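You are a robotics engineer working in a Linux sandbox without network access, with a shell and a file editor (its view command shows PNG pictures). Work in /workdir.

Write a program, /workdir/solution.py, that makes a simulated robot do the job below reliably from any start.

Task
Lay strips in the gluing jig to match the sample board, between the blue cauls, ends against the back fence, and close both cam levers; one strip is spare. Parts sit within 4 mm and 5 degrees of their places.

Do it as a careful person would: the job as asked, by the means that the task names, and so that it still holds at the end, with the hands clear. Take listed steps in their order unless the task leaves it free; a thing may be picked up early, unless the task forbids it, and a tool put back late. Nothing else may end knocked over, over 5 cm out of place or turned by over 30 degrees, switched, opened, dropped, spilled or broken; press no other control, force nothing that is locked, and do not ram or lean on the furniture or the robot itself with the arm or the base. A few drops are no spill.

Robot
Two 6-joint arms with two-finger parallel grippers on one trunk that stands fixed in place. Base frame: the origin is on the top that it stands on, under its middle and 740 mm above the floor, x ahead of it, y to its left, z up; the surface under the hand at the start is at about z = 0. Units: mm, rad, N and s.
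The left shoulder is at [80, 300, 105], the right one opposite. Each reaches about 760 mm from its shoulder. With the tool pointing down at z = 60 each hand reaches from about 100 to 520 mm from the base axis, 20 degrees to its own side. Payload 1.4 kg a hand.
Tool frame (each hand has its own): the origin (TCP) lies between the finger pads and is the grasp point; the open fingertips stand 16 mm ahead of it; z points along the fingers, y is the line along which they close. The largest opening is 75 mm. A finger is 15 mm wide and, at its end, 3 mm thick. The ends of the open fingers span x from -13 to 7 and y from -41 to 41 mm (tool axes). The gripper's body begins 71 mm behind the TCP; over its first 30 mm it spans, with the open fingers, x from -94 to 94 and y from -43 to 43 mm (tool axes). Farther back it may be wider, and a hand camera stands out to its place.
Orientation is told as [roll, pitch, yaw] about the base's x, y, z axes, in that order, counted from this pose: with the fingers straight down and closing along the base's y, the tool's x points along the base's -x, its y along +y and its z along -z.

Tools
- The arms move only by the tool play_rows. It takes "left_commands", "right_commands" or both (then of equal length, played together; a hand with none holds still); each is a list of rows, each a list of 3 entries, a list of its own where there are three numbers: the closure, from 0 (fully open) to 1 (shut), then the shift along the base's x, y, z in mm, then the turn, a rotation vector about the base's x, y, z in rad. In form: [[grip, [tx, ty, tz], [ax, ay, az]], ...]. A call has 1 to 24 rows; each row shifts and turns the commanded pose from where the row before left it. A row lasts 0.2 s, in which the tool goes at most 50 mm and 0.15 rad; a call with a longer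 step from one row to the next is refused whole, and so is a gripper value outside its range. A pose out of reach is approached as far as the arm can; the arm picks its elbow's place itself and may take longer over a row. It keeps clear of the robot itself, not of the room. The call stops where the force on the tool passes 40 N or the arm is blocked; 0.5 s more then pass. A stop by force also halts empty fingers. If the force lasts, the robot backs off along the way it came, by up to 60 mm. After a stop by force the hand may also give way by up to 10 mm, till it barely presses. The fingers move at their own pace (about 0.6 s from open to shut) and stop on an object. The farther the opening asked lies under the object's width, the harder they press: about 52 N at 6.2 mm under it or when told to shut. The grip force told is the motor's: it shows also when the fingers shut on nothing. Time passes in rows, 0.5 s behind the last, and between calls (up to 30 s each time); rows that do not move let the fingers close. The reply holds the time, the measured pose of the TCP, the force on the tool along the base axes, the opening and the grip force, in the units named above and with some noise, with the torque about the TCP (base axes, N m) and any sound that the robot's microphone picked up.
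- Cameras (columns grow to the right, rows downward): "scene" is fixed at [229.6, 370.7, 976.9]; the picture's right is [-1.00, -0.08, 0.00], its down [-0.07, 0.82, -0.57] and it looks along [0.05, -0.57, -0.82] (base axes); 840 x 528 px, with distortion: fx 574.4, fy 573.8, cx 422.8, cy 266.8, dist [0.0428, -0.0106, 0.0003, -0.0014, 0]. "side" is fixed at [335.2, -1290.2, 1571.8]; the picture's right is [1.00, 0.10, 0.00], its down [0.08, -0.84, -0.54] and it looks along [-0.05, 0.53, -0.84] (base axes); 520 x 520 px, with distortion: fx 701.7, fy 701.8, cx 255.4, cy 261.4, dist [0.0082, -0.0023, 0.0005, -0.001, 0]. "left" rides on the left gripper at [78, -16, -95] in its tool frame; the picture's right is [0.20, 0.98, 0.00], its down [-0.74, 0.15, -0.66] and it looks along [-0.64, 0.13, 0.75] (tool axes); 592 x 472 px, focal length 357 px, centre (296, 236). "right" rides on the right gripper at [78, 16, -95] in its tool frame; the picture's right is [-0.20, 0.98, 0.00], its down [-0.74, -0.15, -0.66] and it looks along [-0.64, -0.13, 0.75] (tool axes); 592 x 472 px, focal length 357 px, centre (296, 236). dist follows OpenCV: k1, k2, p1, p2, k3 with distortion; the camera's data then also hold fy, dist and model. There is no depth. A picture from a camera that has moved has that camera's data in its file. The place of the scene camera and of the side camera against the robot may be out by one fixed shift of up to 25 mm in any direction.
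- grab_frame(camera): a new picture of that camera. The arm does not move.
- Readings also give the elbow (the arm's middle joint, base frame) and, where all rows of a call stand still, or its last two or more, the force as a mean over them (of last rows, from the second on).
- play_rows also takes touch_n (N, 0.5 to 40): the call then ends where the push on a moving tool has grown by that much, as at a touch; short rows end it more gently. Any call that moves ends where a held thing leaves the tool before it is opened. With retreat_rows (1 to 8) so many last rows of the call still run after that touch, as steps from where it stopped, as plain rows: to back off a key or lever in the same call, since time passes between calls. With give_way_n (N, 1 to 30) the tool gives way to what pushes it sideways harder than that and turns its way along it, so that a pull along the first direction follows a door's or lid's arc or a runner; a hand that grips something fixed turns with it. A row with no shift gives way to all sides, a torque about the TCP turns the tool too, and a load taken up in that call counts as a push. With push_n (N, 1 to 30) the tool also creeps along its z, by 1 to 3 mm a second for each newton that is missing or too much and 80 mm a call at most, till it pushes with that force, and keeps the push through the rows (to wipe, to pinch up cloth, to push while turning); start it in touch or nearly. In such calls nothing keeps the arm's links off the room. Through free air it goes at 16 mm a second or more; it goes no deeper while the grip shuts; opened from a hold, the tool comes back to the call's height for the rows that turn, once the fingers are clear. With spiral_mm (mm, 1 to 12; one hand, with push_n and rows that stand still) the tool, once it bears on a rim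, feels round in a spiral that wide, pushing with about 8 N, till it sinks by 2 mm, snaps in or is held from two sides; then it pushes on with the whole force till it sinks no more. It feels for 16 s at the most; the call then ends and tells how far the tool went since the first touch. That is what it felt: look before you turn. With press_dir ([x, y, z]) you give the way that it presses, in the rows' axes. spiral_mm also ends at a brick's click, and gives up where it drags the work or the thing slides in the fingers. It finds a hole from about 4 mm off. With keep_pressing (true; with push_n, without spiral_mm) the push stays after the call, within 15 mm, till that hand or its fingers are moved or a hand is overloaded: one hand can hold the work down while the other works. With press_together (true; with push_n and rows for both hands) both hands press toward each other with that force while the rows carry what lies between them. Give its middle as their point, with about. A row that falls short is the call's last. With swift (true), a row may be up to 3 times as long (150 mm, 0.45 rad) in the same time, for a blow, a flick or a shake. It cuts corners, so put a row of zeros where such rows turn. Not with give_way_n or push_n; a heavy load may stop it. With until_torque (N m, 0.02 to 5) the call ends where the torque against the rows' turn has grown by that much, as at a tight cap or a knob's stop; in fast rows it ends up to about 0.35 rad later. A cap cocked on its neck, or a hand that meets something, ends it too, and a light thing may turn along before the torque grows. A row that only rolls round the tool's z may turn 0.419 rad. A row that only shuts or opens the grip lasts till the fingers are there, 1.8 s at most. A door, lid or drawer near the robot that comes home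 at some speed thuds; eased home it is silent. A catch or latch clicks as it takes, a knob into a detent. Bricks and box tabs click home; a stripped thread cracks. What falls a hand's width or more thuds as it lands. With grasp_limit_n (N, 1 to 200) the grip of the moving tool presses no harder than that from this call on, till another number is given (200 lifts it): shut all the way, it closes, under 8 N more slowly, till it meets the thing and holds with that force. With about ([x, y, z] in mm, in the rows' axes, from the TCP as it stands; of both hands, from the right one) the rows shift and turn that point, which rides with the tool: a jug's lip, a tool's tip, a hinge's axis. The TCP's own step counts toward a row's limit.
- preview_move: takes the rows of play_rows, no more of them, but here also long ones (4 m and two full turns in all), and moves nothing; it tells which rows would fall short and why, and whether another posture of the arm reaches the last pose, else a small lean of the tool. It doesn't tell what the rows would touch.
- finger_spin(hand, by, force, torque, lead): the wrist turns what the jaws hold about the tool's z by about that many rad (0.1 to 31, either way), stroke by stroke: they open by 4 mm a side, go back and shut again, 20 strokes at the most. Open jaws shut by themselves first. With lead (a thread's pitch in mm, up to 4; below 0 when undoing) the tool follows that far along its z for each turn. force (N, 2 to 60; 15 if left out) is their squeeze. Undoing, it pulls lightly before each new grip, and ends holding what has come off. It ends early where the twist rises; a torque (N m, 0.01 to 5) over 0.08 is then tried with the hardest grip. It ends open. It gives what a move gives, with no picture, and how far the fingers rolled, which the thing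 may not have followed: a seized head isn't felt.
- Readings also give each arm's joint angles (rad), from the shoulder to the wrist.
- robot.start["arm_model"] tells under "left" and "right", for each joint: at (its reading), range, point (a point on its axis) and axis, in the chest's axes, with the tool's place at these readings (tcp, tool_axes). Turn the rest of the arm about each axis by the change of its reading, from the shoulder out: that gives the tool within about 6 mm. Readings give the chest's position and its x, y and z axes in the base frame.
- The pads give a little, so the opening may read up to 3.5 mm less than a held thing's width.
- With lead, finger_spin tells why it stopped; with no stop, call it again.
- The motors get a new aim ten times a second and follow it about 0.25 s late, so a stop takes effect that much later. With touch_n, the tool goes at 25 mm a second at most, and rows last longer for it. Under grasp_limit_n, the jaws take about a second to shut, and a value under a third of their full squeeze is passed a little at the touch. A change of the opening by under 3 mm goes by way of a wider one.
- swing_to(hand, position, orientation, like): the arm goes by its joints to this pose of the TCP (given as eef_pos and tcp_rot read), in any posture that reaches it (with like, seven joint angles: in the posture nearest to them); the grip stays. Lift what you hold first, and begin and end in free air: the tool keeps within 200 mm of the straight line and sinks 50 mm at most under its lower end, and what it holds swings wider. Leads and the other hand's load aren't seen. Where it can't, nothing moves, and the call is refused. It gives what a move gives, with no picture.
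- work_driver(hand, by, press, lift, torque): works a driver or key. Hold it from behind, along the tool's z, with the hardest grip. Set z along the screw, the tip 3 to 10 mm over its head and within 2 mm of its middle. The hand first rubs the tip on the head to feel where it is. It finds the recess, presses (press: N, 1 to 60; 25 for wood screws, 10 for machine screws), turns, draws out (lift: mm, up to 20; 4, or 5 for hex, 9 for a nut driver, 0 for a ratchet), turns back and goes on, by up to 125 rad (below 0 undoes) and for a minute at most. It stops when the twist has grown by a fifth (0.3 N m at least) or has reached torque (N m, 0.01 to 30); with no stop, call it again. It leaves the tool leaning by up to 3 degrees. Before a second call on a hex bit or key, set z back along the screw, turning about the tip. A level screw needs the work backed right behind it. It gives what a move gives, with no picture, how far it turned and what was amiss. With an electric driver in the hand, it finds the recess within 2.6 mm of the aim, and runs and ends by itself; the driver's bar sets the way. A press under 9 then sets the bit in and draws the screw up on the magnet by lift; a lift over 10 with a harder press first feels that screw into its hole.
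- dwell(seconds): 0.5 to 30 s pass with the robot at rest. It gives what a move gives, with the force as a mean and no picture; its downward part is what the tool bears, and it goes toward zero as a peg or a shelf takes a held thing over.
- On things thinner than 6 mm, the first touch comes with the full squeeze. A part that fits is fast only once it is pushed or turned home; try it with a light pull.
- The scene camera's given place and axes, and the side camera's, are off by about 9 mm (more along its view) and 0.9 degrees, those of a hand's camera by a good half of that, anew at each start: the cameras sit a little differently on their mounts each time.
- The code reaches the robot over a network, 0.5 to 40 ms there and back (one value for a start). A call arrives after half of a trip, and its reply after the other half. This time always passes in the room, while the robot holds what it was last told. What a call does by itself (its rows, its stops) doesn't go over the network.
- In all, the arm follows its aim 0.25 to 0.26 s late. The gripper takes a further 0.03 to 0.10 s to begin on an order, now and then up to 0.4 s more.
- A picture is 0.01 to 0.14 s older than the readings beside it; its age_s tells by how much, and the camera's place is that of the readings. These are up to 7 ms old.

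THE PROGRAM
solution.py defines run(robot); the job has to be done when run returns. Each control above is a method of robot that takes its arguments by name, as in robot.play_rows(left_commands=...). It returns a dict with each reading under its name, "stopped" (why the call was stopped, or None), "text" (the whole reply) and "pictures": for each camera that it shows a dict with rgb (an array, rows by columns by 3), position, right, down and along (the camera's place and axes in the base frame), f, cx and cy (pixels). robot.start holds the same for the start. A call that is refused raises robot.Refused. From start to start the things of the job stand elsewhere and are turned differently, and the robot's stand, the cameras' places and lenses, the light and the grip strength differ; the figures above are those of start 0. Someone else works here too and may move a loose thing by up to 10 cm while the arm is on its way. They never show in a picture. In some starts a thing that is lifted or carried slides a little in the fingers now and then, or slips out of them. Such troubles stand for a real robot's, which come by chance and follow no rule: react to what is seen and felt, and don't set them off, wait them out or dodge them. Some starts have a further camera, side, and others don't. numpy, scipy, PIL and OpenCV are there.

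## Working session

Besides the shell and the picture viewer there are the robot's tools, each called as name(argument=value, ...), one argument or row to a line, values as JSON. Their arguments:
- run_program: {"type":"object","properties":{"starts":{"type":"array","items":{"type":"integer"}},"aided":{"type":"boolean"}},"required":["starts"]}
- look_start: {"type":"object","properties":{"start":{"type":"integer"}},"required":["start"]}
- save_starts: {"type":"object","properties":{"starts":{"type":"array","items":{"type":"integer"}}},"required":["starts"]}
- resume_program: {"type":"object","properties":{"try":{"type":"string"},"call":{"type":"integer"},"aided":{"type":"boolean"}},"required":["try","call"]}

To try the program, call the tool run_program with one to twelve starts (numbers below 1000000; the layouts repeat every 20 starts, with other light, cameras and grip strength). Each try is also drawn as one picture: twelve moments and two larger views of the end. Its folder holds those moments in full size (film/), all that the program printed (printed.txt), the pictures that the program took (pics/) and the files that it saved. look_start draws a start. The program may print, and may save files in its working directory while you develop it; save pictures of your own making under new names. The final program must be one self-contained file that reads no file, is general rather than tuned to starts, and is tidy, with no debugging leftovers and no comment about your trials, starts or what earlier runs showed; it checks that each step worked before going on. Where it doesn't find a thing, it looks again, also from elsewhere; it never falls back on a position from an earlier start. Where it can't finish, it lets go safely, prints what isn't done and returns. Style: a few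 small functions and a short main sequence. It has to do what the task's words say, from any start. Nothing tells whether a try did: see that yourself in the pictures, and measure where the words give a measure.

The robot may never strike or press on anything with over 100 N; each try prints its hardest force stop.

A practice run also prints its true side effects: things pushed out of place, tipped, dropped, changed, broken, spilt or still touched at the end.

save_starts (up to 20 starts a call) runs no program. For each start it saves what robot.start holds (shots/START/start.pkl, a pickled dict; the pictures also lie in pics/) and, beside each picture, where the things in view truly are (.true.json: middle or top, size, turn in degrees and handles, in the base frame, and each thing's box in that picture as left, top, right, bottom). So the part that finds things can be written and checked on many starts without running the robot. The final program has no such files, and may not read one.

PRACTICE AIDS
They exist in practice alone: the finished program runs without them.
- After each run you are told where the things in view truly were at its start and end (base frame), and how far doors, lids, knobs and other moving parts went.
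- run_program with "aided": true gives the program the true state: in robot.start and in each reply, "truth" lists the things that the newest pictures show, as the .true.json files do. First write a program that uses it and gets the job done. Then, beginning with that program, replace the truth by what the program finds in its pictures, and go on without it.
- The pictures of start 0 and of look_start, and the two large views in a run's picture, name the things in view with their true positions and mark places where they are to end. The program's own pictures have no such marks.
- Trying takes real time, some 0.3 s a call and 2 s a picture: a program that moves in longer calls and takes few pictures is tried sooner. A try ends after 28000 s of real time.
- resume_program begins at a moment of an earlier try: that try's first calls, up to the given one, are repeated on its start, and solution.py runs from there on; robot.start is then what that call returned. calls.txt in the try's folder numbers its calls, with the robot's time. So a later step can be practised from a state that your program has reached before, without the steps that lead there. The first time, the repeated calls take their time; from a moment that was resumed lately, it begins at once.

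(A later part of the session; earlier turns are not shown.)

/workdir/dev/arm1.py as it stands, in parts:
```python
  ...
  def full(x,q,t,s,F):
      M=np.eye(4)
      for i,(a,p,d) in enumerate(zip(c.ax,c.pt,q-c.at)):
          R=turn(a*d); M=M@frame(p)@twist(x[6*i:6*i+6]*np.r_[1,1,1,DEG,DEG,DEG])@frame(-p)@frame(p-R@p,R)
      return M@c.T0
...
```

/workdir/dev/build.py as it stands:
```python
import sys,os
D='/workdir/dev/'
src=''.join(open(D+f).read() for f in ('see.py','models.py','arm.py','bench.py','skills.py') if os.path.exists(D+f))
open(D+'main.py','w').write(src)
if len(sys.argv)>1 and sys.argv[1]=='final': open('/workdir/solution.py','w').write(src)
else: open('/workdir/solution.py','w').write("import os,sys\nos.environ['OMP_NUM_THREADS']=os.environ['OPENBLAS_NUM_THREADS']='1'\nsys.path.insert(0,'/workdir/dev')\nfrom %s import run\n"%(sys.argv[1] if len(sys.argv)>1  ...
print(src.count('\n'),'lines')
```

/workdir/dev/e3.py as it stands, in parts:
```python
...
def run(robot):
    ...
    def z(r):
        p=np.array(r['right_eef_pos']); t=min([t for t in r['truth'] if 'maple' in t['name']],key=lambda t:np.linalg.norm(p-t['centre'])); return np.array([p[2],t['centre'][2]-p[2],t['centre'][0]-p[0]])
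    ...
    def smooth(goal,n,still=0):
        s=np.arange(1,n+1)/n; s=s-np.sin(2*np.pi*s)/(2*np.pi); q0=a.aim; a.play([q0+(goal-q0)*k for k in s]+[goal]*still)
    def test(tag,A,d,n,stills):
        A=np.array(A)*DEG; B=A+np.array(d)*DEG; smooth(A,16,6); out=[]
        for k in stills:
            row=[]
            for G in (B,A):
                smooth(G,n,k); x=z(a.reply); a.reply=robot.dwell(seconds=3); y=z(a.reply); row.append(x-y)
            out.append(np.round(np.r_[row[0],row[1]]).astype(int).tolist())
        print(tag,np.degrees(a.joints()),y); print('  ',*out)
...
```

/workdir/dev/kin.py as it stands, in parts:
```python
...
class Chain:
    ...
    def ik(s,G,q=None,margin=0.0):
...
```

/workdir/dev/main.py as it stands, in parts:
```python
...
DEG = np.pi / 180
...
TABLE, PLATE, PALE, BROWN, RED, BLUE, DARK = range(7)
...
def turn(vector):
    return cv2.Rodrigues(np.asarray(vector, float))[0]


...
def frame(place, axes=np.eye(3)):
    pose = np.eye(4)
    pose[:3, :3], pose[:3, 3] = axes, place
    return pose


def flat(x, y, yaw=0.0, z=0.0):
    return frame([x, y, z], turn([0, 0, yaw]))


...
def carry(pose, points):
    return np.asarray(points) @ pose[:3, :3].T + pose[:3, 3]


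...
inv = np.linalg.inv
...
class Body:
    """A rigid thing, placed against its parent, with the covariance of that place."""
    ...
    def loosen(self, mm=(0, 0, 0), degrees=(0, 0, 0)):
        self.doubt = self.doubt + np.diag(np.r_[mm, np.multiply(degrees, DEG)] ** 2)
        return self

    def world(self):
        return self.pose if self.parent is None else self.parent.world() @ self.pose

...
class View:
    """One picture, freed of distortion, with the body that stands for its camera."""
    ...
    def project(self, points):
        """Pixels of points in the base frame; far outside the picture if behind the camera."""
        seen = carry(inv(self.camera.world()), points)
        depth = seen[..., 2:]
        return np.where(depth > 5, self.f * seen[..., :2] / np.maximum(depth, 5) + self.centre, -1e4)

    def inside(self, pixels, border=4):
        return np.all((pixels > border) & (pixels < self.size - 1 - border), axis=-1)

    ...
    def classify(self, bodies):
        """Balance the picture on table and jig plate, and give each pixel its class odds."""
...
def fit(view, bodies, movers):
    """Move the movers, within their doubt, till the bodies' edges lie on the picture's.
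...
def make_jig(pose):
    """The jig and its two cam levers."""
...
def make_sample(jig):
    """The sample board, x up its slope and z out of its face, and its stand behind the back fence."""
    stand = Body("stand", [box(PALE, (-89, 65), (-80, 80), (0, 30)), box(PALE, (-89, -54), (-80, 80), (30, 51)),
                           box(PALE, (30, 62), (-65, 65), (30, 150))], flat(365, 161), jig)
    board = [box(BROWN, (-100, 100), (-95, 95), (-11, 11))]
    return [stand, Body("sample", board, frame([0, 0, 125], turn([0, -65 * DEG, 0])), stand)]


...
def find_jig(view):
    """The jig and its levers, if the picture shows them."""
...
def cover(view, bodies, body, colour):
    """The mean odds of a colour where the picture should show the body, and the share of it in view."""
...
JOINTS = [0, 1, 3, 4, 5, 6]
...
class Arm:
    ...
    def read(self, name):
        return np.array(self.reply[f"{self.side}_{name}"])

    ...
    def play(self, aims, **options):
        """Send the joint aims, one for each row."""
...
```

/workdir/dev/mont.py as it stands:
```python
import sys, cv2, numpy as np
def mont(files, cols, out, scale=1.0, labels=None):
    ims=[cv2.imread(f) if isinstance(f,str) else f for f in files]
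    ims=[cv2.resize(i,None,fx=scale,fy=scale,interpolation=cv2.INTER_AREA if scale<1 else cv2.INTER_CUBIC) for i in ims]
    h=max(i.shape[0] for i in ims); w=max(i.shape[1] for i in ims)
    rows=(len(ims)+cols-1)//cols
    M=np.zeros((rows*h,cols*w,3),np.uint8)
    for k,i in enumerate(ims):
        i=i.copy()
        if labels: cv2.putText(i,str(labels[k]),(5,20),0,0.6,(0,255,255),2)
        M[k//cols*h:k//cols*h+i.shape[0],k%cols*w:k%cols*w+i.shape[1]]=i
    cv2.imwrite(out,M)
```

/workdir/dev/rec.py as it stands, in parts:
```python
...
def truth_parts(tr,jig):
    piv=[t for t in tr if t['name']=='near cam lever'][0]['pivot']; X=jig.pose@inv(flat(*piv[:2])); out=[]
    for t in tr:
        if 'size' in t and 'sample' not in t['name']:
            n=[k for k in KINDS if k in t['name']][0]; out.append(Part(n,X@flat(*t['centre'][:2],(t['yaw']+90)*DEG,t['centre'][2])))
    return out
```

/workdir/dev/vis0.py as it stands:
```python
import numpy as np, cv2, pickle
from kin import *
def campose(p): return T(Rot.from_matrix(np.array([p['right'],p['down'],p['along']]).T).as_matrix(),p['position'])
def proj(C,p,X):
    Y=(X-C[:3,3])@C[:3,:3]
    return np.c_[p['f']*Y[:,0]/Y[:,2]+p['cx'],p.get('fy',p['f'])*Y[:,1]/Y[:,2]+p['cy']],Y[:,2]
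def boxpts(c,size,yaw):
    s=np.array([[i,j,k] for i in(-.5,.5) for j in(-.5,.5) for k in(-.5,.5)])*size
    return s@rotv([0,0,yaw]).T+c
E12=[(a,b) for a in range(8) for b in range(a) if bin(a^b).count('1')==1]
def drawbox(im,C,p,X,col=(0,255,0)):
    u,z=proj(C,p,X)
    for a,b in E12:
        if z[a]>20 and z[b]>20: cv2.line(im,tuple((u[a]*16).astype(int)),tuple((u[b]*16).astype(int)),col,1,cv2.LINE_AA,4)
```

resume_program(
  try="008_start0",
  call=222,
  aided=true,
)

```text
start 0: the program ran to its end; ended at 527 s after 63 calls; force stops 0; side effects: gj strip8 is still touched; picture: runs/012_start0/film.png
truly, at the start (base frame, mm): blue caul middle [277.0, 19.0, 20.0], turned -5.0 degrees; wide walnut strip middle [279.0, -656.0, 11.0], turned 2.0 degrees; narrow maple strip middle [341.0, 13.0, 11.0], turned 2.0 degrees; narrow padauk strip middle [381.0, -635.0, 11.0], turned 179.0 degrees; narrow maple strip middle [584.0, -38.0, 11.0], turned -8.0 degrees; wide cherry strip middle [150.0, -34.0, 11.0], turned -16.0 degrees; narrow maple strip middle [117.0, -522.0, 11.0], turned 35.0 degrees; narrow padauk strip middle [450.0, 7.0, 11.0], turned 7.0 degrees; narrow maple strip middle [603.0, -562.0, 11.0], turned -3.0 degrees; wide walnut strip middle [392.0, 36.0, 11.0], turned 4.0 degrees; blue caul middle [427.0, -627.0, 20.0], turned 1.0 degrees; narrow walnut strip middle [335.0, -625.0, 11.0], turned 1.0 degrees; near cam lever middle [279.0, -430.0, 31.0], turned to 0.0 degrees (shut 0.0, open 100.0); far cam lever middle [389.0, -430.0, 31.0], turned to 0.0 degrees (shut 0.0, open 100.0)
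truly, at the end (base frame, mm): blue caul middle [340.0, -150.0, 32.0], turned -90.0 degrees; wide walnut strip middle [333.0, -175.0, 23.0], turned 90.0 degrees; narrow maple strip middle [340.0, -198.0, 23.0], turned -90.0 degrees; narrow padauk strip middle [336.0, -214.0, 23.0], turned -90.0 degrees; narrow maple strip middle [584.0, -38.0, 11.0], turned -8.0 degrees; wide cherry strip middle [339.0, -255.0, 23.0], turned -90.0 degrees; narrow maple strip middle [340.0, -230.0, 23.0], turned 90.0 degrees; narrow padauk strip middle [450.0, 7.0, 11.0], turned 7.0 degrees; narrow maple strip middle [449.0, -379.0, 137.0], turned -33.0 degrees; wide walnut strip middle [392.0, 36.0, 11.0], turned 4.0 degrees; blue caul middle [427.0, -627.0, 20.0], turned 1.0 degrees; far cam lever middle [389.0, -430.0, 31.0], turned to 0.0 degrees (shut 0.0, open 100.0); near cam lever middle [279.0, -430.0, 31.0], turned to 0.0 degrees (shut 0.0, open 100.0); striped sample board middle [653.0, -255.0, 125.0], turned -90.0 degrees; narrow walnut strip middle [335.0, -625.0, 11.0], turned 1.0 degrees
truly, parts that move: near cam lever turns from 0 (shut) to 100 (open) degrees: 0 at the start, 0 to 0 on the way, 0 at the end; far cam lever turns from 0 (shut) to 100 (open) degrees: 0 at the start, 0 to 0 on the way, 0 at the end
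far [ -20.    59.3   27.    76.6   92.1 -100.3] [90.  -7.  -2.6]
   [8, -20, -11, 1, 30, 14] [2, -35, -19, -5, 36, 16] [-4, -23, -13, 3, 24, 11] [-3, -13, -8, 0, 1, 0] [-1, 1, 0, 3, 0, 1] [-1, 0, 0, 0, 0, 0] [-1, 0, 0, 0, 0, 0]
far j2 [ -20.1   58.    27.1   76.2   91.9 -100.3] [102.   -6.   -2.8]
   [0, -2, 0, 5, -3, -1] [0, 0, 0, 0, 0, 1]
far j3 [ -19.9   47.7   25.3   76.9   92.  -100.2] [209.2  -2.2  -1. ]
   [1, -7, -3, -1, 0, 0] [0, 0, 0, 3, 6, 2]
mid [ -5.   24.2  70.9  76.   91.6 -60.2] [144.4  -7.4   1.3]
   [0, 0, 0, -1, 0, 0] [0, 1, 0, 0, 0, 0] [0, 0, 1, 0, -1, 0]
```

```bash
cd /workdir/dev; python3 - <<'EOF'
s=open('e3.py').read()
s=s[:s.index("    def test(")]+'''    def test(A,d,n):
        A=np.array(A)*DEG; B=A+np.array(d)*DEG; smooth(A,16,6); row=[]
        for G in (B,A):
            q0=a.aim; a.play([q0+(G-q0)*k/n for k in range(1,n+1)]); x=z(a.reply); a.reply=robot.dwell(seconds=2); y=z(a.reply); row+=list((x-y)[1:].round())
        return np.array(row)
    for A in ([-20,63,18,75,92,-100],[-20,53,33,75,92,-100],[-20,41,48,75,92,-100],[-10,30,63,75,92,-100]):
        print(A[2],*[f"{n}:{test(A,[0,-12,15,1,0,0],n)}" for n in (3,5,8,12,18)])
'''
open('e3.py','w').write(s)
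EOF
python3 build.py e3
```

```text
861 lines
```

resume_program(
  try="008_start0",
  call=222,
  aided=true,
)

```text
start 0: the program ran to its end; ended at 654 s after 103 calls; force stops 0; side effects: gj strip8 is still touched; picture: runs/013_start0/film.png
truly, at the start (base frame, mm): blue caul middle [277.0, 19.0, 20.0], turned -5.0 degrees; wide walnut strip middle [279.0, -656.0, 11.0], turned 2.0 degrees; narrow maple strip middle [341.0, 13.0, 11.0], turned 2.0 degrees; narrow padauk strip middle [381.0, -635.0, 11.0], turned 179.0 degrees; narrow maple strip middle [584.0, -38.0, 11.0], turned -8.0 degrees; wide cherry strip middle [150.0, -34.0, 11.0], turned -16.0 degrees; narrow maple strip middle [117.0, -522.0, 11.0], turned 35.0 degrees; narrow padauk strip middle [450.0, 7.0, 11.0], turned 7.0 degrees; narrow maple strip middle [603.0, -562.0, 11.0], turned -3.0 degrees; wide walnut strip middle [392.0, 36.0, 11.0], turned 4.0 degrees; blue caul middle [427.0, -627.0, 20.0], turned 1.0 degrees; narrow walnut strip middle [335.0, -625.0, 11.0], turned 1.0 degrees; near cam lever middle [279.0, -430.0, 31.0], turned to 0.0 degrees (shut 0.0, open 100.0); far cam lever middle [389.0, -430.0, 31.0], turned to 0.0 degrees (shut 0.0, open 100.0)
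truly, at the end (base frame, mm): blue caul middle [340.0, -150.0, 32.0], turned -90.0 degrees; wide walnut strip middle [333.0, -175.0, 23.0], turned 90.0 degrees; narrow maple strip middle [340.0, -198.0, 23.0], turned -90.0 degrees; narrow padauk strip middle [336.0, -214.0, 23.0], turned -90.0 degrees; narrow maple strip middle [584.0, -38.0, 11.0], turned -8.0 degrees; wide cherry strip middle [339.0, -255.0, 23.0], turned -90.0 degrees; narrow maple strip middle [340.0, -230.0, 23.0], turned 90.0 degrees; narrow padauk strip middle [450.0, 7.0, 11.0], turned 7.0 degrees; narrow maple strip middle [495.0, -431.0, 143.0], turned 2.0 degrees; wide walnut strip middle [392.0, 36.0, 11.0], turned 4.0 degrees; blue caul middle [427.0, -627.0, 20.0], turned 1.0 degrees; far cam lever middle [389.0, -430.0, 31.0], turned to 0.0 degrees (shut 0.0, open 100.0); striped sample board middle [653.0, -255.0, 125.0], turned -90.0 degrees; near cam lever middle [279.0, -430.0, 31.0], turned to 0.0 degrees (shut 0.0, open 100.0); narrow walnut strip middle [335.0, -625.0, 11.0], turned 1.0 degrees
truly, parts that move: near cam lever turns from 0 (shut) to 100 (open) degrees: 0 at the start, 0 to 0 on the way, 0 at the end; far cam lever turns from 0 (shut) to 100 (open) degrees: 0 at the start, 0 to 0 on the way, 0 at the end
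18 3:[-30. -16.  30.  11.] 5:[-27. -14.  24.   6.] 8:[-0.  0. 24.  9.] 12:[-1. -1.  9.  3.] 18:[-1.  0.  0. -1.]
33 3:[-1. -0. 18.  7.] 5:[ 0.  0. -1. -0.] 8:[-0.  1.  0.  0.] 12:[ 0. -0. -0.  0.] 18:[-0. -0.  0.  0.]
48 3:[-1. -0.  0. -0.] 5:[1. 0. 0. 1.] 8:[ 1.  0. -1. -0.] 12:[ 0. -0.  0.  0.] 18:[-0.  0. -1.  1.]
63 3:[-0. -1. -0. -0.] 5:[ 0.  0.  0. -0.] 8:[-0.  1.  1. -0.] 12:[-0. -0. -1.  0.] 18:[ 1. -0.  0.  0.]
```

```bash
cd /workdir; sed -n '10,13p;22,25p' runs/008_start0/looks.txt | cut -c1-150; python3 -c "
import pickle,numpy as np
L=pickle.load(open('runs/008_start0/log.pkl','rb'))
for i in list(range(53,72))+list(range(131,140))+list(range(160,167)):
    n,kw,r=L[i]
    if n=='play_rows': print(i+1,len(kw['right_commands']),np.sum([x[1] for x in kw['right_commands']],0).round(1),r['right_eef_pos'],np.round(np.degrees(r['right_tcp_rot']),1).tolist(),np.round(r['right_force']).tolist(),r['right_width'])
    else: print(i+1,n)
"
```

```text
10 53 [-1.1 -2.8 -2.5 -0.4 -0.  -0.2] 0.86 est [ 332.1 -194.8   78.1] 0.1 true [328.0, -191.0, 78.0] 90.0 2 slot [-12. -16.  55.]
11 59 [-0.1  1.   0.4 -0.  -0.1 -0.3] 0.85 est [ 328.6 -192.5   26.4] 0.4 true [326.0, -189.0, 27.0] 90.0 3 slot [-14. -14.   4.]
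12 65 [ 0.5 -0.7 -0.1  0.   0.1  0.1] 0.80 est [ 333.4 -192.9   23. ] 0.1 true [334.0, -190.0, 23.0] 89.0 0 slot [ -6. -15.   0.]
13 72 [-1.   1.4  0.8  0.  -0.1 -0.2] 0.88 est [ 332.9 -176.8   23. ] 0.7 true [335.0, -175.0, 23.0] 90.0 0 slot [-5.  0.  0.]
22 127 [-2.3 -1.9  0.5  0.4 -0.8 -0.1] 0.85 est [ 329.5 -231.7   73.7] -0.6 true [326.0, -230.0, 75.0] -91.0 1 slot [-14. -16.  52.]
23 133 [-0.4  1.1  0.8 -0.4  0.1 -0.6] 0.80 est [ 329.9 -226.5   27. ] 0.7 true [325.0, -225.0, 29.0] -90.0 1 slot [-15. -11.   6.]
24 139 [ 1.2  0.3 -0.6  0.2 -0.   0.1] 0.78 est [ 332.9 -226.4   23. ] -0.3 true [335.0, -225.0, 23.0] -91.0 0 slot [ -5. -11.   0.]
25 146 [-2.  -1.3 -0.2 -0.   0.1 -0.1] 0.84 est [ 333.3 -215.9   23. ] 0.9 true [335.0, -214.0, 23.0] -90.0 0 slot [-5.  0.  0.]
54 3 [-4.2  0.1 -8.9] [329.0, -193.0, 66.0] [2.8, 2.8, -1.7] [3.0, 2.0, -0.0] 29.5
55 2 [1.6 2.2 7.3] [329.3, -192.2, 67.0] [3.8, 2.9, -2.2] [2.0, 1.0, -2.0] 29.5
56 2 [ 0.4 -0.   3.1] [329.3, -191.5, 70.9] [3.9, 2.1, -1.9] [1.0, 0.0, -3.0] 29.5
57 4 [ -1.9  -3.7 -55.1] [330.1, -192.7, 33.0] [3.5, 2.5, -2.2] [0.0, 1.0, 1.0] 29.5
58 2 [ 1.2  0.4 -0.8] [331.6, -192.6, 32.4] [3.5, 2.1, -2.1] [-0.0, 0.0, 2.0] 29.5
59 grab_frame
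60 2 [ 8.   1.9 -0.7] [331.7, -193.3, 30.3] [3.9, 2.7, -2.5] [-3.0, -1.0, 2.0] 29.5
61 4 [ 8.9 -3.3 -1.4] [341.0, -192.8, 30.0] [3.5, 3.2, -2.3] [-6.0, -1.0, 2.0] 29.5
62 3 [0. 0. 0.] [341.9, -196.7, 30.1] [3.3, 3.4, -2.5] [-4.0, -0.0, 2.0] 37.1
63 5 [-5.2 -1.4 60.5] [340.4, -196.8, 73.4] [3.1, 4.0, -2.4] [1.0, 1.0, -1.0] 37.3
64 3 [0. 0. 0.] [339.7, -196.7, 74.5] [3.0, 4.1, -2.4] [-0.0, -0.0, -3.0] 0.1
65 grab_frame
66 4 [ -8.5 -24.1 -24.1] [332.8, -217.3, 58.5] [0.5, 3.0, -2.4] [5.0, 1.0, 0.0] 0.1
67 2 [ 1.2 -1.4 -1.5] [334.3, -218.3, 57.7] [0.4, 2.6, -2.0] [3.0, 0.0, 0.0] 0.1
68 3 [ -3.4   4.5 -37.5] [333.4, -217.0, 29.1] [0.2, 2.7, -1.8] [-2.0, -0.0, 2.0] 0.1
69 6 [ 2.1 27.8  6.1] [332.5, -198.2, 29.3] [-1.0, 2.5, -1.9] [-4.0, -4.0, 0.0] 0.1
70 2 [ 7.3 -5.9 -0.3] [334.3, -199.5, 29.5] [-0.5, 2.7, -2.1] [-5.0, -1.0, 0.0] 0.1
71 5 [-5.3 -3.  66.2] [333.4, -199.6, 83.1] [0.4, 2.9, -1.9] [-0.0, 0.0, -2.0] 0.1
72 grab_frame
132 2 [ 2.3 -2.   2.2] [330.4, -227.8, 33.1] [2.3, -7.6, -1.7] [-1.0, 0.0, -2.0] 15.2
133 grab_frame
134 2 [ -3.9  -2.1 -18.3] [330.9, -228.7, 29.0] [1.9, -7.7, -2.7] [-0.0, 0.0, 2.0] 15.2
135 4 [15.  -1.9  2.5] [340.3, -228.5, 27.5] [1.7, -6.8, -2.6] [-5.0, 1.0, -0.0] 15.2
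136 3 [0. 0. 0.] [340.5, -231.7, 27.5] [1.2, -6.7, -2.5] [-4.0, -0.0, -0.0] 23.1
137 5 [-3.3 -0.7 57.1] [341.5, -231.8, 72.0] [1.1, -6.2, -2.3] [-0.0, 0.0, -3.0] 23.1
138 3 [0. 0. 0.] [341.1, -232.1, 73.0] [1.1, -6.2, -2.3] [-0.0, 1.0, -2.0] 0.2
139 grab_frame
140 7 [ -8.6 -16.6 -22.8] [332.2, -249.4, 60.5] [14.7, 3.4, -2.5] [-3.0, 2.0, -1.0] 0.2
161 grab_frame
162 2 [12.2 -1.5 -0.3] [328.1, -242.7, 29.7] [0.3, 2.9, -2.6] [-3.0, 1.0, 1.0] 15.1
163 4 [ 8.8 -1.1  1.4] [339.7, -241.5, 29.7] [0.3, 3.0, -2.3] [-4.0, -0.0, 0.0] 15.1
164 3 [0. 0. 0.] [339.8, -245.8, 29.7] [-0.6, 3.0, -2.3] [-5.0, 0.0, -0.0] 23.2
165 5 [-2.1 -0.3 57.9] [339.8, -246.1, 75.2] [-0.6, 3.2, -2.3] [0.0, -0.0, -2.0] 23.2
166 3 [0. 0. 0.] [339.4, -246.2, 76.0] [-0.6, 3.4, -2.3] [-0.0, 0.0, -2.0] 0.0
167 grab_frame
```

```bash
cd /workdir; python3 -c "
import pickle,numpy as np
for run in ('007','008'):
  L=pickle.load(open(f'runs/{run}_start0/log.pkl','rb')); P=[(i,kw,r) for i,(n,kw,r) in enumerate(L) if n=='play_rows']
  for (i,k0,a),(j,k1,b),(_,_,c) in zip(P,P[1:],P[2:]):
    if a['right_finger_force']>30 and b['right_finger_force']<10: print(run,j+1,a['right_width'],b['right_width'],np.round(np.subtract(b['right_eef_pos'],a['right_eef_pos']),1),np.round(np.degrees(np.subtract(b['right_joint angles'],a['right_joint angles'])),1),a['right_force'],b['right_force'],[l for l in b['text'].split('\n') if not l.startswith(('left','right_','chest','clock','right joints'))])
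"; grep -h "slot \[ *-\?[0-9]*\.[0-9]* *-1[0-9]" runs/008_start0/looks.txt | grep " 23.0\]" | cut -c1-8,100-160
```

```text
007 30 19.5 27.2 [ 0.6 -3.   0.1] [-0.4  0.   0.  -0.1  0.2  0.2 -0.2] [-5.4, -0.9, 0.1] [-3.7, -0.5, -0.1] []
007 41 0.0 74.8 [ -48.4 -433.4   18.7] [-71.8  23.3   0.  -39.5  19.3  13.5  15.7] [-0.2, 0.7, -1.9] [-3.3, 5.1, -2.4] []
007 68 29.4 37.5 [ 0.9 -1.6  0.3] [-0.4  0.1  0.  -0.2  0.1  0.1 -0.2] [-5.1, -0.7, 0.9] [-4.8, -0.5, 0.6] []
007 79 0.0 74.7 [  4.8 165.8  21.9] [ 30.7  19.    0.  -33.3  13.5  -0.5 -60.8] [-0.1, 0.7, -2.1] [-4.6, -5.4, -2.7] []
007 98 15.2 22.8 [-0.3 -1.8 -0.1] [-0.2  0.2  0.  -0.2  0.5  0.2 -0.4] [-5.0, -1.8, 1.4] [-3.9, -1.6, -0.1] []
007 110 0.0 74.9 [111.2 233.9  13.9] [ 27.1  34.3   0.  -56.6  17.5  11.6 106.6] [0.2, 1.3, -2.0] [-7.0, -4.9, -2.6] []
007 134 15.1 23.5 [ 1.3 -1.7  0.8] [-0.1  0.1  0.  -0.2  0.1  0.4 -0.2] [-4.0, -0.5, -0.6] [-3.9, -0.3, -1.1] []
008 31 19.5 27.4 [-0.1 -5.  -2.2] [-0.5  0.5  0.  -0.1  0.5  0.5 -0.4] [-4.6, -0.6, 1.0] [-4.2, -1.4, -0.3] []
008 43 0.0 75.4 [ -53.9 -440.3   21.1] [-73.1  21.5   0.  -37.6  18.9  14.3  14.6] [0.7, 0.2, -2.5] [-4.1, 6.1, -1.1] []
008 62 29.5 37.1 [ 0.9 -3.9  0.1] [-0.6  0.2  0.  -0.2  0.3  0.1 -0.4] [-5.5, -0.7, 2.5] [-4.2, -0.1, 1.7] []
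008 73 0.1 75.2 [  5.5 167.1  22.3] [ 30.7  19.3   0.  -33.6  13.2  -0.5 -60.7] [-0.3, 0.5, -2.3] [-5.2, -5.1, -2.9] []
008 99 15.1 23.2 [ 0.2 -5.4  1. ] [-0.4  0.   0.  -0.2  0.4  0.9 -0.3] [-5.0, -1.0, -1.0] [-2.8, -0.1, -0.5] []
008 110 0.0 74.9 [  53.  -370.    20.3] [-49.9  29.3   0.  -51.1  15.6  21.1  40.2] [0.3, 0.8, -2.1] [-5.0, 4.7, -2.5] []
008 136 15.2 23.1 [ 0.2 -3.2  0. ] [-0.4  0.1  0.  -0.1  0.2  0.3 -0.4] [-4.7, 0.6, -0.2] [-3.7, -0.5, -0.2] []
008 147 0.2 75.1 [-228.6 -241.5   17.9] [-76.9 -21.    0.   16.1   4.7  14.1 -21.4] [-0.5, 0.9, -3.1] [2.0, -2.5, 0.9] []
008 164 15.1 23.2 [ 0.1 -4.3  0. ] [-0.3  0.   0.  -0.1  0.2  0.9 -0.4] [-4.2, -0.3, 0.5] [-4.9, 0.2, -0.5] []
008 175 0.0 75.1 [-193.3  168.9   19.5] [ 69.2 -10.5   0.    5.7   4.   13.2  -6. ] [-0.1, 0.2, -1.9] [1.3, 3.0, 1.0] []
008 197 33.4 41.4 [ 0.6 -0.6 -0.6] [ 0.   0.4  0.  -0.3  0.1  0.1 -0.1] [-5.3, 0.3, -0.5] [-4.7, 0.7, -1.1] []
008 231 15.3 22.9 [ 0.7 -0.6  0.4] [-0.1  0.   0.  -0.3  0.  -0.1  0. ] [-5.5, 0.2, -1.9] [-4.7, 1.0, -0.9] []
008 242 0.2 75.1 [110.3 314.7  12.9] [ 42.1  32.5   0.  -53.9  12.5  12.1 122.3] [0.7, 0.5, -2.2] [-4.9, -4.3, -2.5] []
008 262 15.3 23.1 [0.2 0.  0. ] [ 0.   0.   0.   0.  -0.1  0.   0.1] [-5.2, -0.2, -0.5] [-3.7, -0.5, 0.6] []
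008 274 0.1 74.9 [227.5 185.1  20.2] [ 33.7  42.2   0.  -75.2   8.5  15.4 -48.4] [0.4, 0.6, -1.0] [-3.4, -2.1, -0.7] []
008 304 15.1 23.1 [ 0.8 -2.7  0. ] [-0.1  0.1  0.  -0.1 -0.1  0.7  0.1] [-5.8, 0.8, 33.2] [-5.3, -0.5, 33.1] []
008 319 0.0 74.5 [ 55.5 296.9  15.8] [ 55.3  27.5   0.  -50.9  12.   13.3 -38.3] [0.0, 0.3, -1.8] [-4.9, -3.6, -2.6] []
12 65 [ ] 89.0 0 slot [ -6. -15.   0.]
18 102 [0] -90.0 0 slot [  0. -12.   0.]
24 139 [.0] -91.0 0 slot [ -5. -11.   0.]
30 167 [0] 90.0 0 slot [ -1. -11.   0.]
36 200 [0] -91.0 0 slot [ -3. -13.   0.]
42 234 [0] -90.0 0 slot [  0. -13.   0.]
48 265 [.0] 90.0 0 slot [  0. -14.   0.]
```

```bash
cd /workdir/dev; cat > t7.py <<'EOF'
import os,sys; os.environ['OMP_NUM_THREADS']='1'
from rec import *
from kin import read,Chain
np.set_printoptions(precision=2,suppress=True,linewidth=170)
def load(run):
    L=pickle.load(open(f'/workdir/runs/{run}/log.pkl','rb')); st=pickle.load(open(f"/workdir/shots/{int(run.split('start')[1])%20}/start.pkl",'rb')); D=[]
    for h in('left','right'):
        c=Chain(st,h); cmd=None
        for i,(n,kw,r) in enumerate(L):
            if n=='swing_to' and kw['hand']==h: cmd=read({h+'_eef_pos':kw['position'],h+'_tcp_rot':kw['orientation']},h); q=np.array(r[h+'_joint angles'])[JOINTS]; aim=c.ik(cmd,q)[0]
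            if n=='play_rows' and h+'_commands' in kw and cmd is not None:
                if r['stopped']: cmd=None; continue
                for g,t,v in kw[h+'_commands']: cmd=frame(cmd[:3,3]+t,turn(v)@cmd[:3,:3])
                q1=np.array(r[h+'_joint angles'])[JOINTS]; a1=c.ik(cmd,q1)[0]; D.append(np.r_[q,q1,aim,a1]/DEG); q,aim=q1,a1
    return np.array(D).reshape(-1,4,6)
if __name__=='__main__':
  D=np.vstack([load(r) for r in sys.argv[1:]]); dq=D[:,1]-D[:,0]; lead=D[:,3]-D[:,1]; da=D[:,3]-D[:,2]
  for j in range(6):
    out=[]
    for lo,hi in((.1,.5),(.5,2),(2,8),(8,200)):
        for s in(1,-1):
            m=(s*dq[:,j]>lo)&(s*dq[:,j]<=hi)&(abs(lead[:,j])<3)&(D[:,1,2]>35); out.append(f"{np.median(lead[m,j]):5.2f}±{lead[m,j].std():.2f}({m.sum():2})" if m.sum()>1 else ' '*14)
    m=(abs(dq[:,j])<.06)&(abs(lead[:,j])<3); print(j,*out,'still',np.percentile(lead[m,j],[3,97]))
EOF
python3 t7.py 007_start0 008_start0
```

```text
0  0.19±0.19(72) -0.21±0.23(94)  0.44±0.44( 8) -0.43±0.17(39)  0.56±0.45(21) -0.35±0.15( 5)  0.25±0.20(15) -0.35±0.34(23) still [-0.54  0.63]
1  1.11±0.76(55) -0.80±0.93(38)  1.08±0.73(61) -1.33±1.01(21)  1.06±0.33(31) -1.23±0.36(32)  1.32±0.46(21) -0.93±1.07(22) still [-1.61  1.62]
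2  0.65±0.71(35) -0.93±0.63(59)  0.55±0.46(37) -1.03±0.42(30)  0.59±0.60(52) -1.17±0.92(33)  0.68±0.78(27) -0.99±0.68(39) still [-1.5   1.11]
3  0.57±0.62(58) -0.71±0.71(45)  0.05±0.51(21) -0.76±0.41(48)  0.47±0.65( 6) -0.96±0.53(62)  0.88±0.36(48) -0.85±0.39(24) still [-1.53  1.08]
4  0.41±0.40(89) -0.45±0.32(78) -0.25±0.55(17) -0.61±0.29(25)  0.55±0.38( 7) -0.53±0.29( 7)  0.61±0.18( 9) -0.90±0.11(12) still [-0.67  0.73]
5  0.56±0.58(57) -0.59±0.33(84)  0.84±0.33(25) -0.76±0.21(40)  1.07±0.29(15) -0.67±0.12( 5)  0.92±0.33(17) -0.90±0.44(22) still [-0.91  0.84]
```

```bash
cd /workdir/dev; cat > t8.py <<'EOF'
import os,sys; os.environ['OMP_NUM_THREADS']='1'
from rec import *
from vis0 import campose
from mont import mont
ims=[]
for i in range(20):
    s=pickle.load(open(f'/workdir/shots/{i}/start.pkl','rb')); acc=None
    for n in('side','scene'):
        p=s['pictures'][n]; v=View(p,Body('c',[],campose(p)))
        g=np.mgrid[1100:-700:-15,1500:-1500:-15].transpose(1,2,0).astype(float)
        px=v.project(np.dstack([g,np.full(g.shape[:2],-740)])).astype(np.float32); im=cv2.remap(v.rgb,px,None,1)[...,::-1].astype(np.uint8).copy()
        for y in(-900,-600,600,900): im[::4,(1500-y)//15]=(0,255,0)
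        acc=im if acc is None else np.vstack([acc,im])
    ims.append(acc)
mont(ims,7,'/workdir/view/a.png',1.1,list(range(20)))
EOF
python3 t8.py
```

```text
(no output)
```

View /workdir/view/a.png

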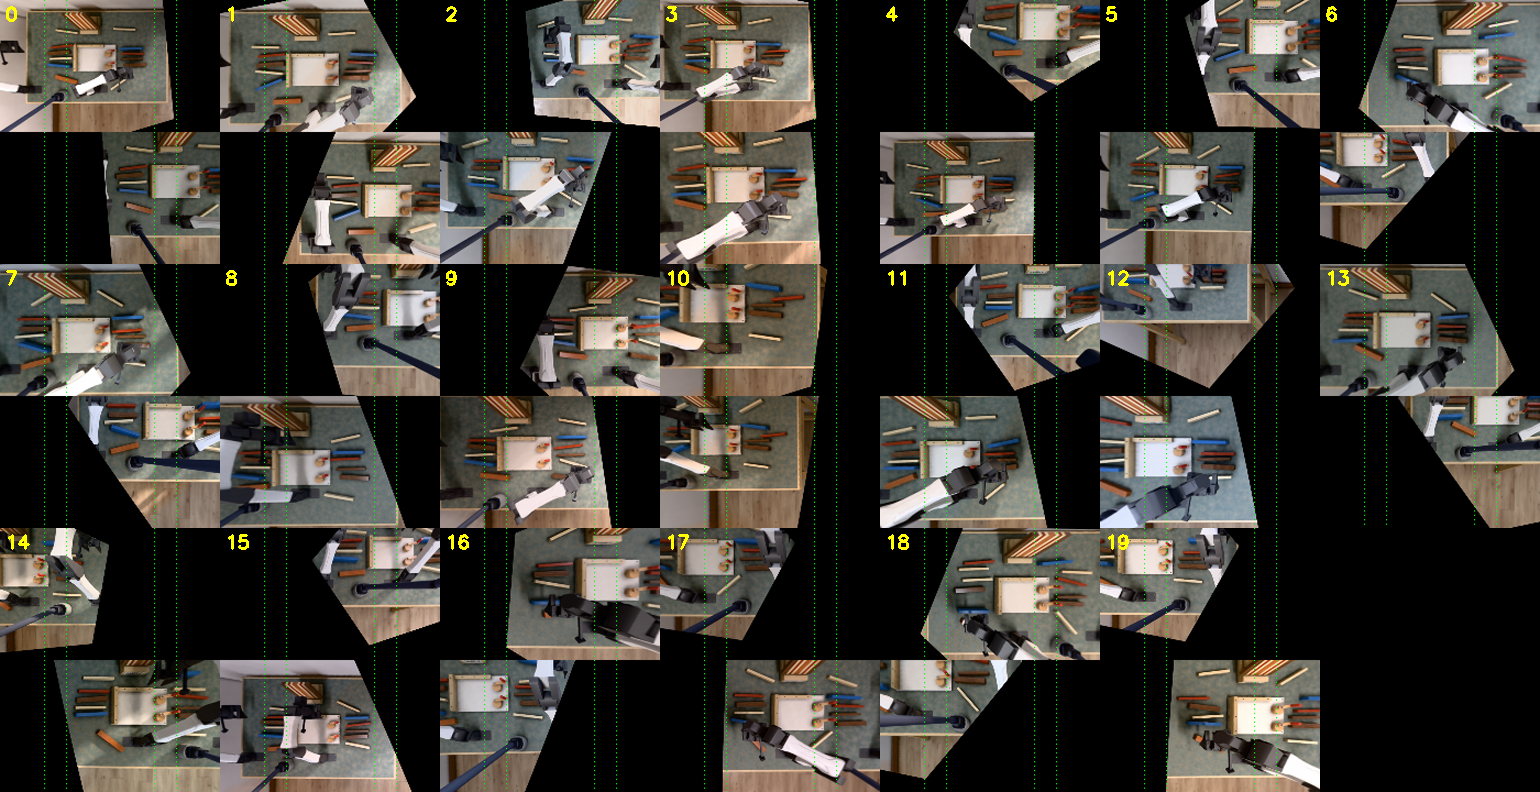

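```bash
cd /workdir/dev; cat > t9.py <<'EOF'
import os; os.environ['OMP_NUM_THREADS']='1'
from rec import *
import json
from vis0 import campose
np.set_printoptions(precision=2,suppress=True,linewidth=170)
V=[]
for i in range(20):
  for camn in('scene','side'):
    s=pickle.load(open(f'/workdir/shots/{i}/start.pkl','rb')); tr=json.load(open(f'/workdir/shots/{i}/pics/000_{camn}.true.json'))['things']
    tr=tr+[t for t in json.load(open(f'/workdir/shots/{i}/pics/000_scene.true.json'))['things'] if t not in tr]
    piv=[t for t in tr if t['name']=='near cam lever'][0]['pivot']
    p=s['pictures'][camn]; cam=Body('cam',[],campose(p)); v=View(p,cam); v.classify([]); B=find_jig(v)
    if B is None: print(i,camn,'no jig'); continue
    j=B[0]; cam.pose=flat(*piv[:2])@inv(j.pose)@cam.pose; j.pose=flat(*piv[:2]); cam.loosen((10,10,10),(.5,.5,.5))
    P=truth_parts(tr,j); S=make_sample(j); fit(v,B+P+S,[cam]); V.append((i,camn,cam.pose,piv,tr))
pickle.dump(V,open('reg.pkl','wb'))
EOF
python3 t9.py; cat > t10.py <<'EOF'
import os; os.environ['OMP_NUM_THREADS']='1'
from rec import *
np.set_printoptions(precision=2,suppress=True,linewidth=170)
def views():
  for i,camn,pose,piv,tr in pickle.load(open('/workdir/dev/reg.pkl','rb')):
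    s=pickle.load(open(f'/workdir/shots/{i}/start.pkl','rb')); v=View(s['pictures'][camn],Body('c',[],pose)); B=make_jig(flat(*piv[:2])); B+=make_sample(B[0]); v.classify(B)
    yield i,camn,v,B,truth_parts(tr,B[0])
if __name__=='__main__':
  R=[];Q=[]
  for i,camn,v,B,P in views():
    T=[]
    for y in(80,57,41,25,0,-25,-41,-57,-80):
        px=v.project(carry(B[-1].world(),[(x,y+d,11) for x in range(-60,95,5) for d in(-3,0,3)])); px=px[v.inside(px)].round().astype(int)
        T.append(np.median(v.tone[px[:,1],px[:,0]],0) if len(px) else np.full(3,np.nan))
    T=np.array(T); R.append(T-np.median(T[[1,3,5,7]],0))
    for p in P:
        if p.colour==BROWN and p.width>20 and cover(v,B+P,p,BROWN)[0]>.7:
            px=v.project(carry(p.world(),[(x,d,11) for x in range(-85,95,5) for d in(-6,0,6)])); px=px[v.inside(px)].round().astype(int)
            Q.append((p.name=='cherry',i,camn=='side',*np.median(v.tone[px[:,1],px[:,0]],0)))
  R=np.array(R)
  for n,k in(('walnut',[0,8]),('maple',[1,3,5,7]),('padauk',[2,6]),('cherry',[4])):
    X=R[:,k].reshape(-1,3); print(n,np.nanpercentile(X,[0,5,50,95,100],axis=0).T.round(2).tolist())
  Q=np.array(Q,float)
  for c in(1,0): X=Q[Q[:,0]==c]; print(c,len(X),np.percentile(X[:,3:],[0,5,25,50,75,95,100],axis=0).T)
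  X=np.c_[Q[:,3:],np.ones(len(Q))]; w=np.linalg.lstsq(X,Q[:,0]*2-1,rcond=None)[0]; print(w,np.sort((X@w)[Q[:,0]==1])[:6],np.sort((X@w)[Q[:,0]==0])[-6:])
EOF
python3 t10.py
```

```text
walnut [[0.22, 0.25, 0.3, 0.34, 0.37], [0.06, 0.13, 0.36, 0.55, 0.66], [-1.52, -1.25, -1.13, -0.96, -0.77]]
maple [[-0.04, -0.02, 0.0, 0.03, 0.07], [-0.08, -0.02, 0.0, 0.06, 0.15], [-0.49, -0.24, 0.0, 0.1, 0.36]]
padauk [[0.48, 0.6, 0.77, 0.87, 0.88], [0.12, 0.26, 0.51, 0.67, 0.71], [-1.34, -1.27, -1.16, -0.9, -0.66]]
cherry [[0.35, 0.36, 0.4, 0.42, 0.45], [0.22, 0.31, 0.44, 0.62, 0.7], [-0.88, -0.79, -0.69, -0.62, -0.57]]
1 24 [[ 0.46  0.47  0.54  0.57  0.58  0.6   0.61]
 [ 0.15  0.21  0.37  0.48  0.51  0.57  0.58]
 [-0.29 -0.19 -0.08 -0.01  0.05  0.2   0.28]]
0 51 [[ 0.38  0.39  0.42  0.45  0.48  0.51  0.54]
 [ 0.19  0.21  0.29  0.34  0.46  0.56  0.6 ]
 [-0.85 -0.63 -0.55 -0.43 -0.35 -0.16 -0.11]]
[10.71 -1.6   1.71 -4.37] [0.31 0.36 0.39 0.59 0.61 0.69] [-0.53 -0.53 -0.46 -0.35 -0.28 -0.01]
```

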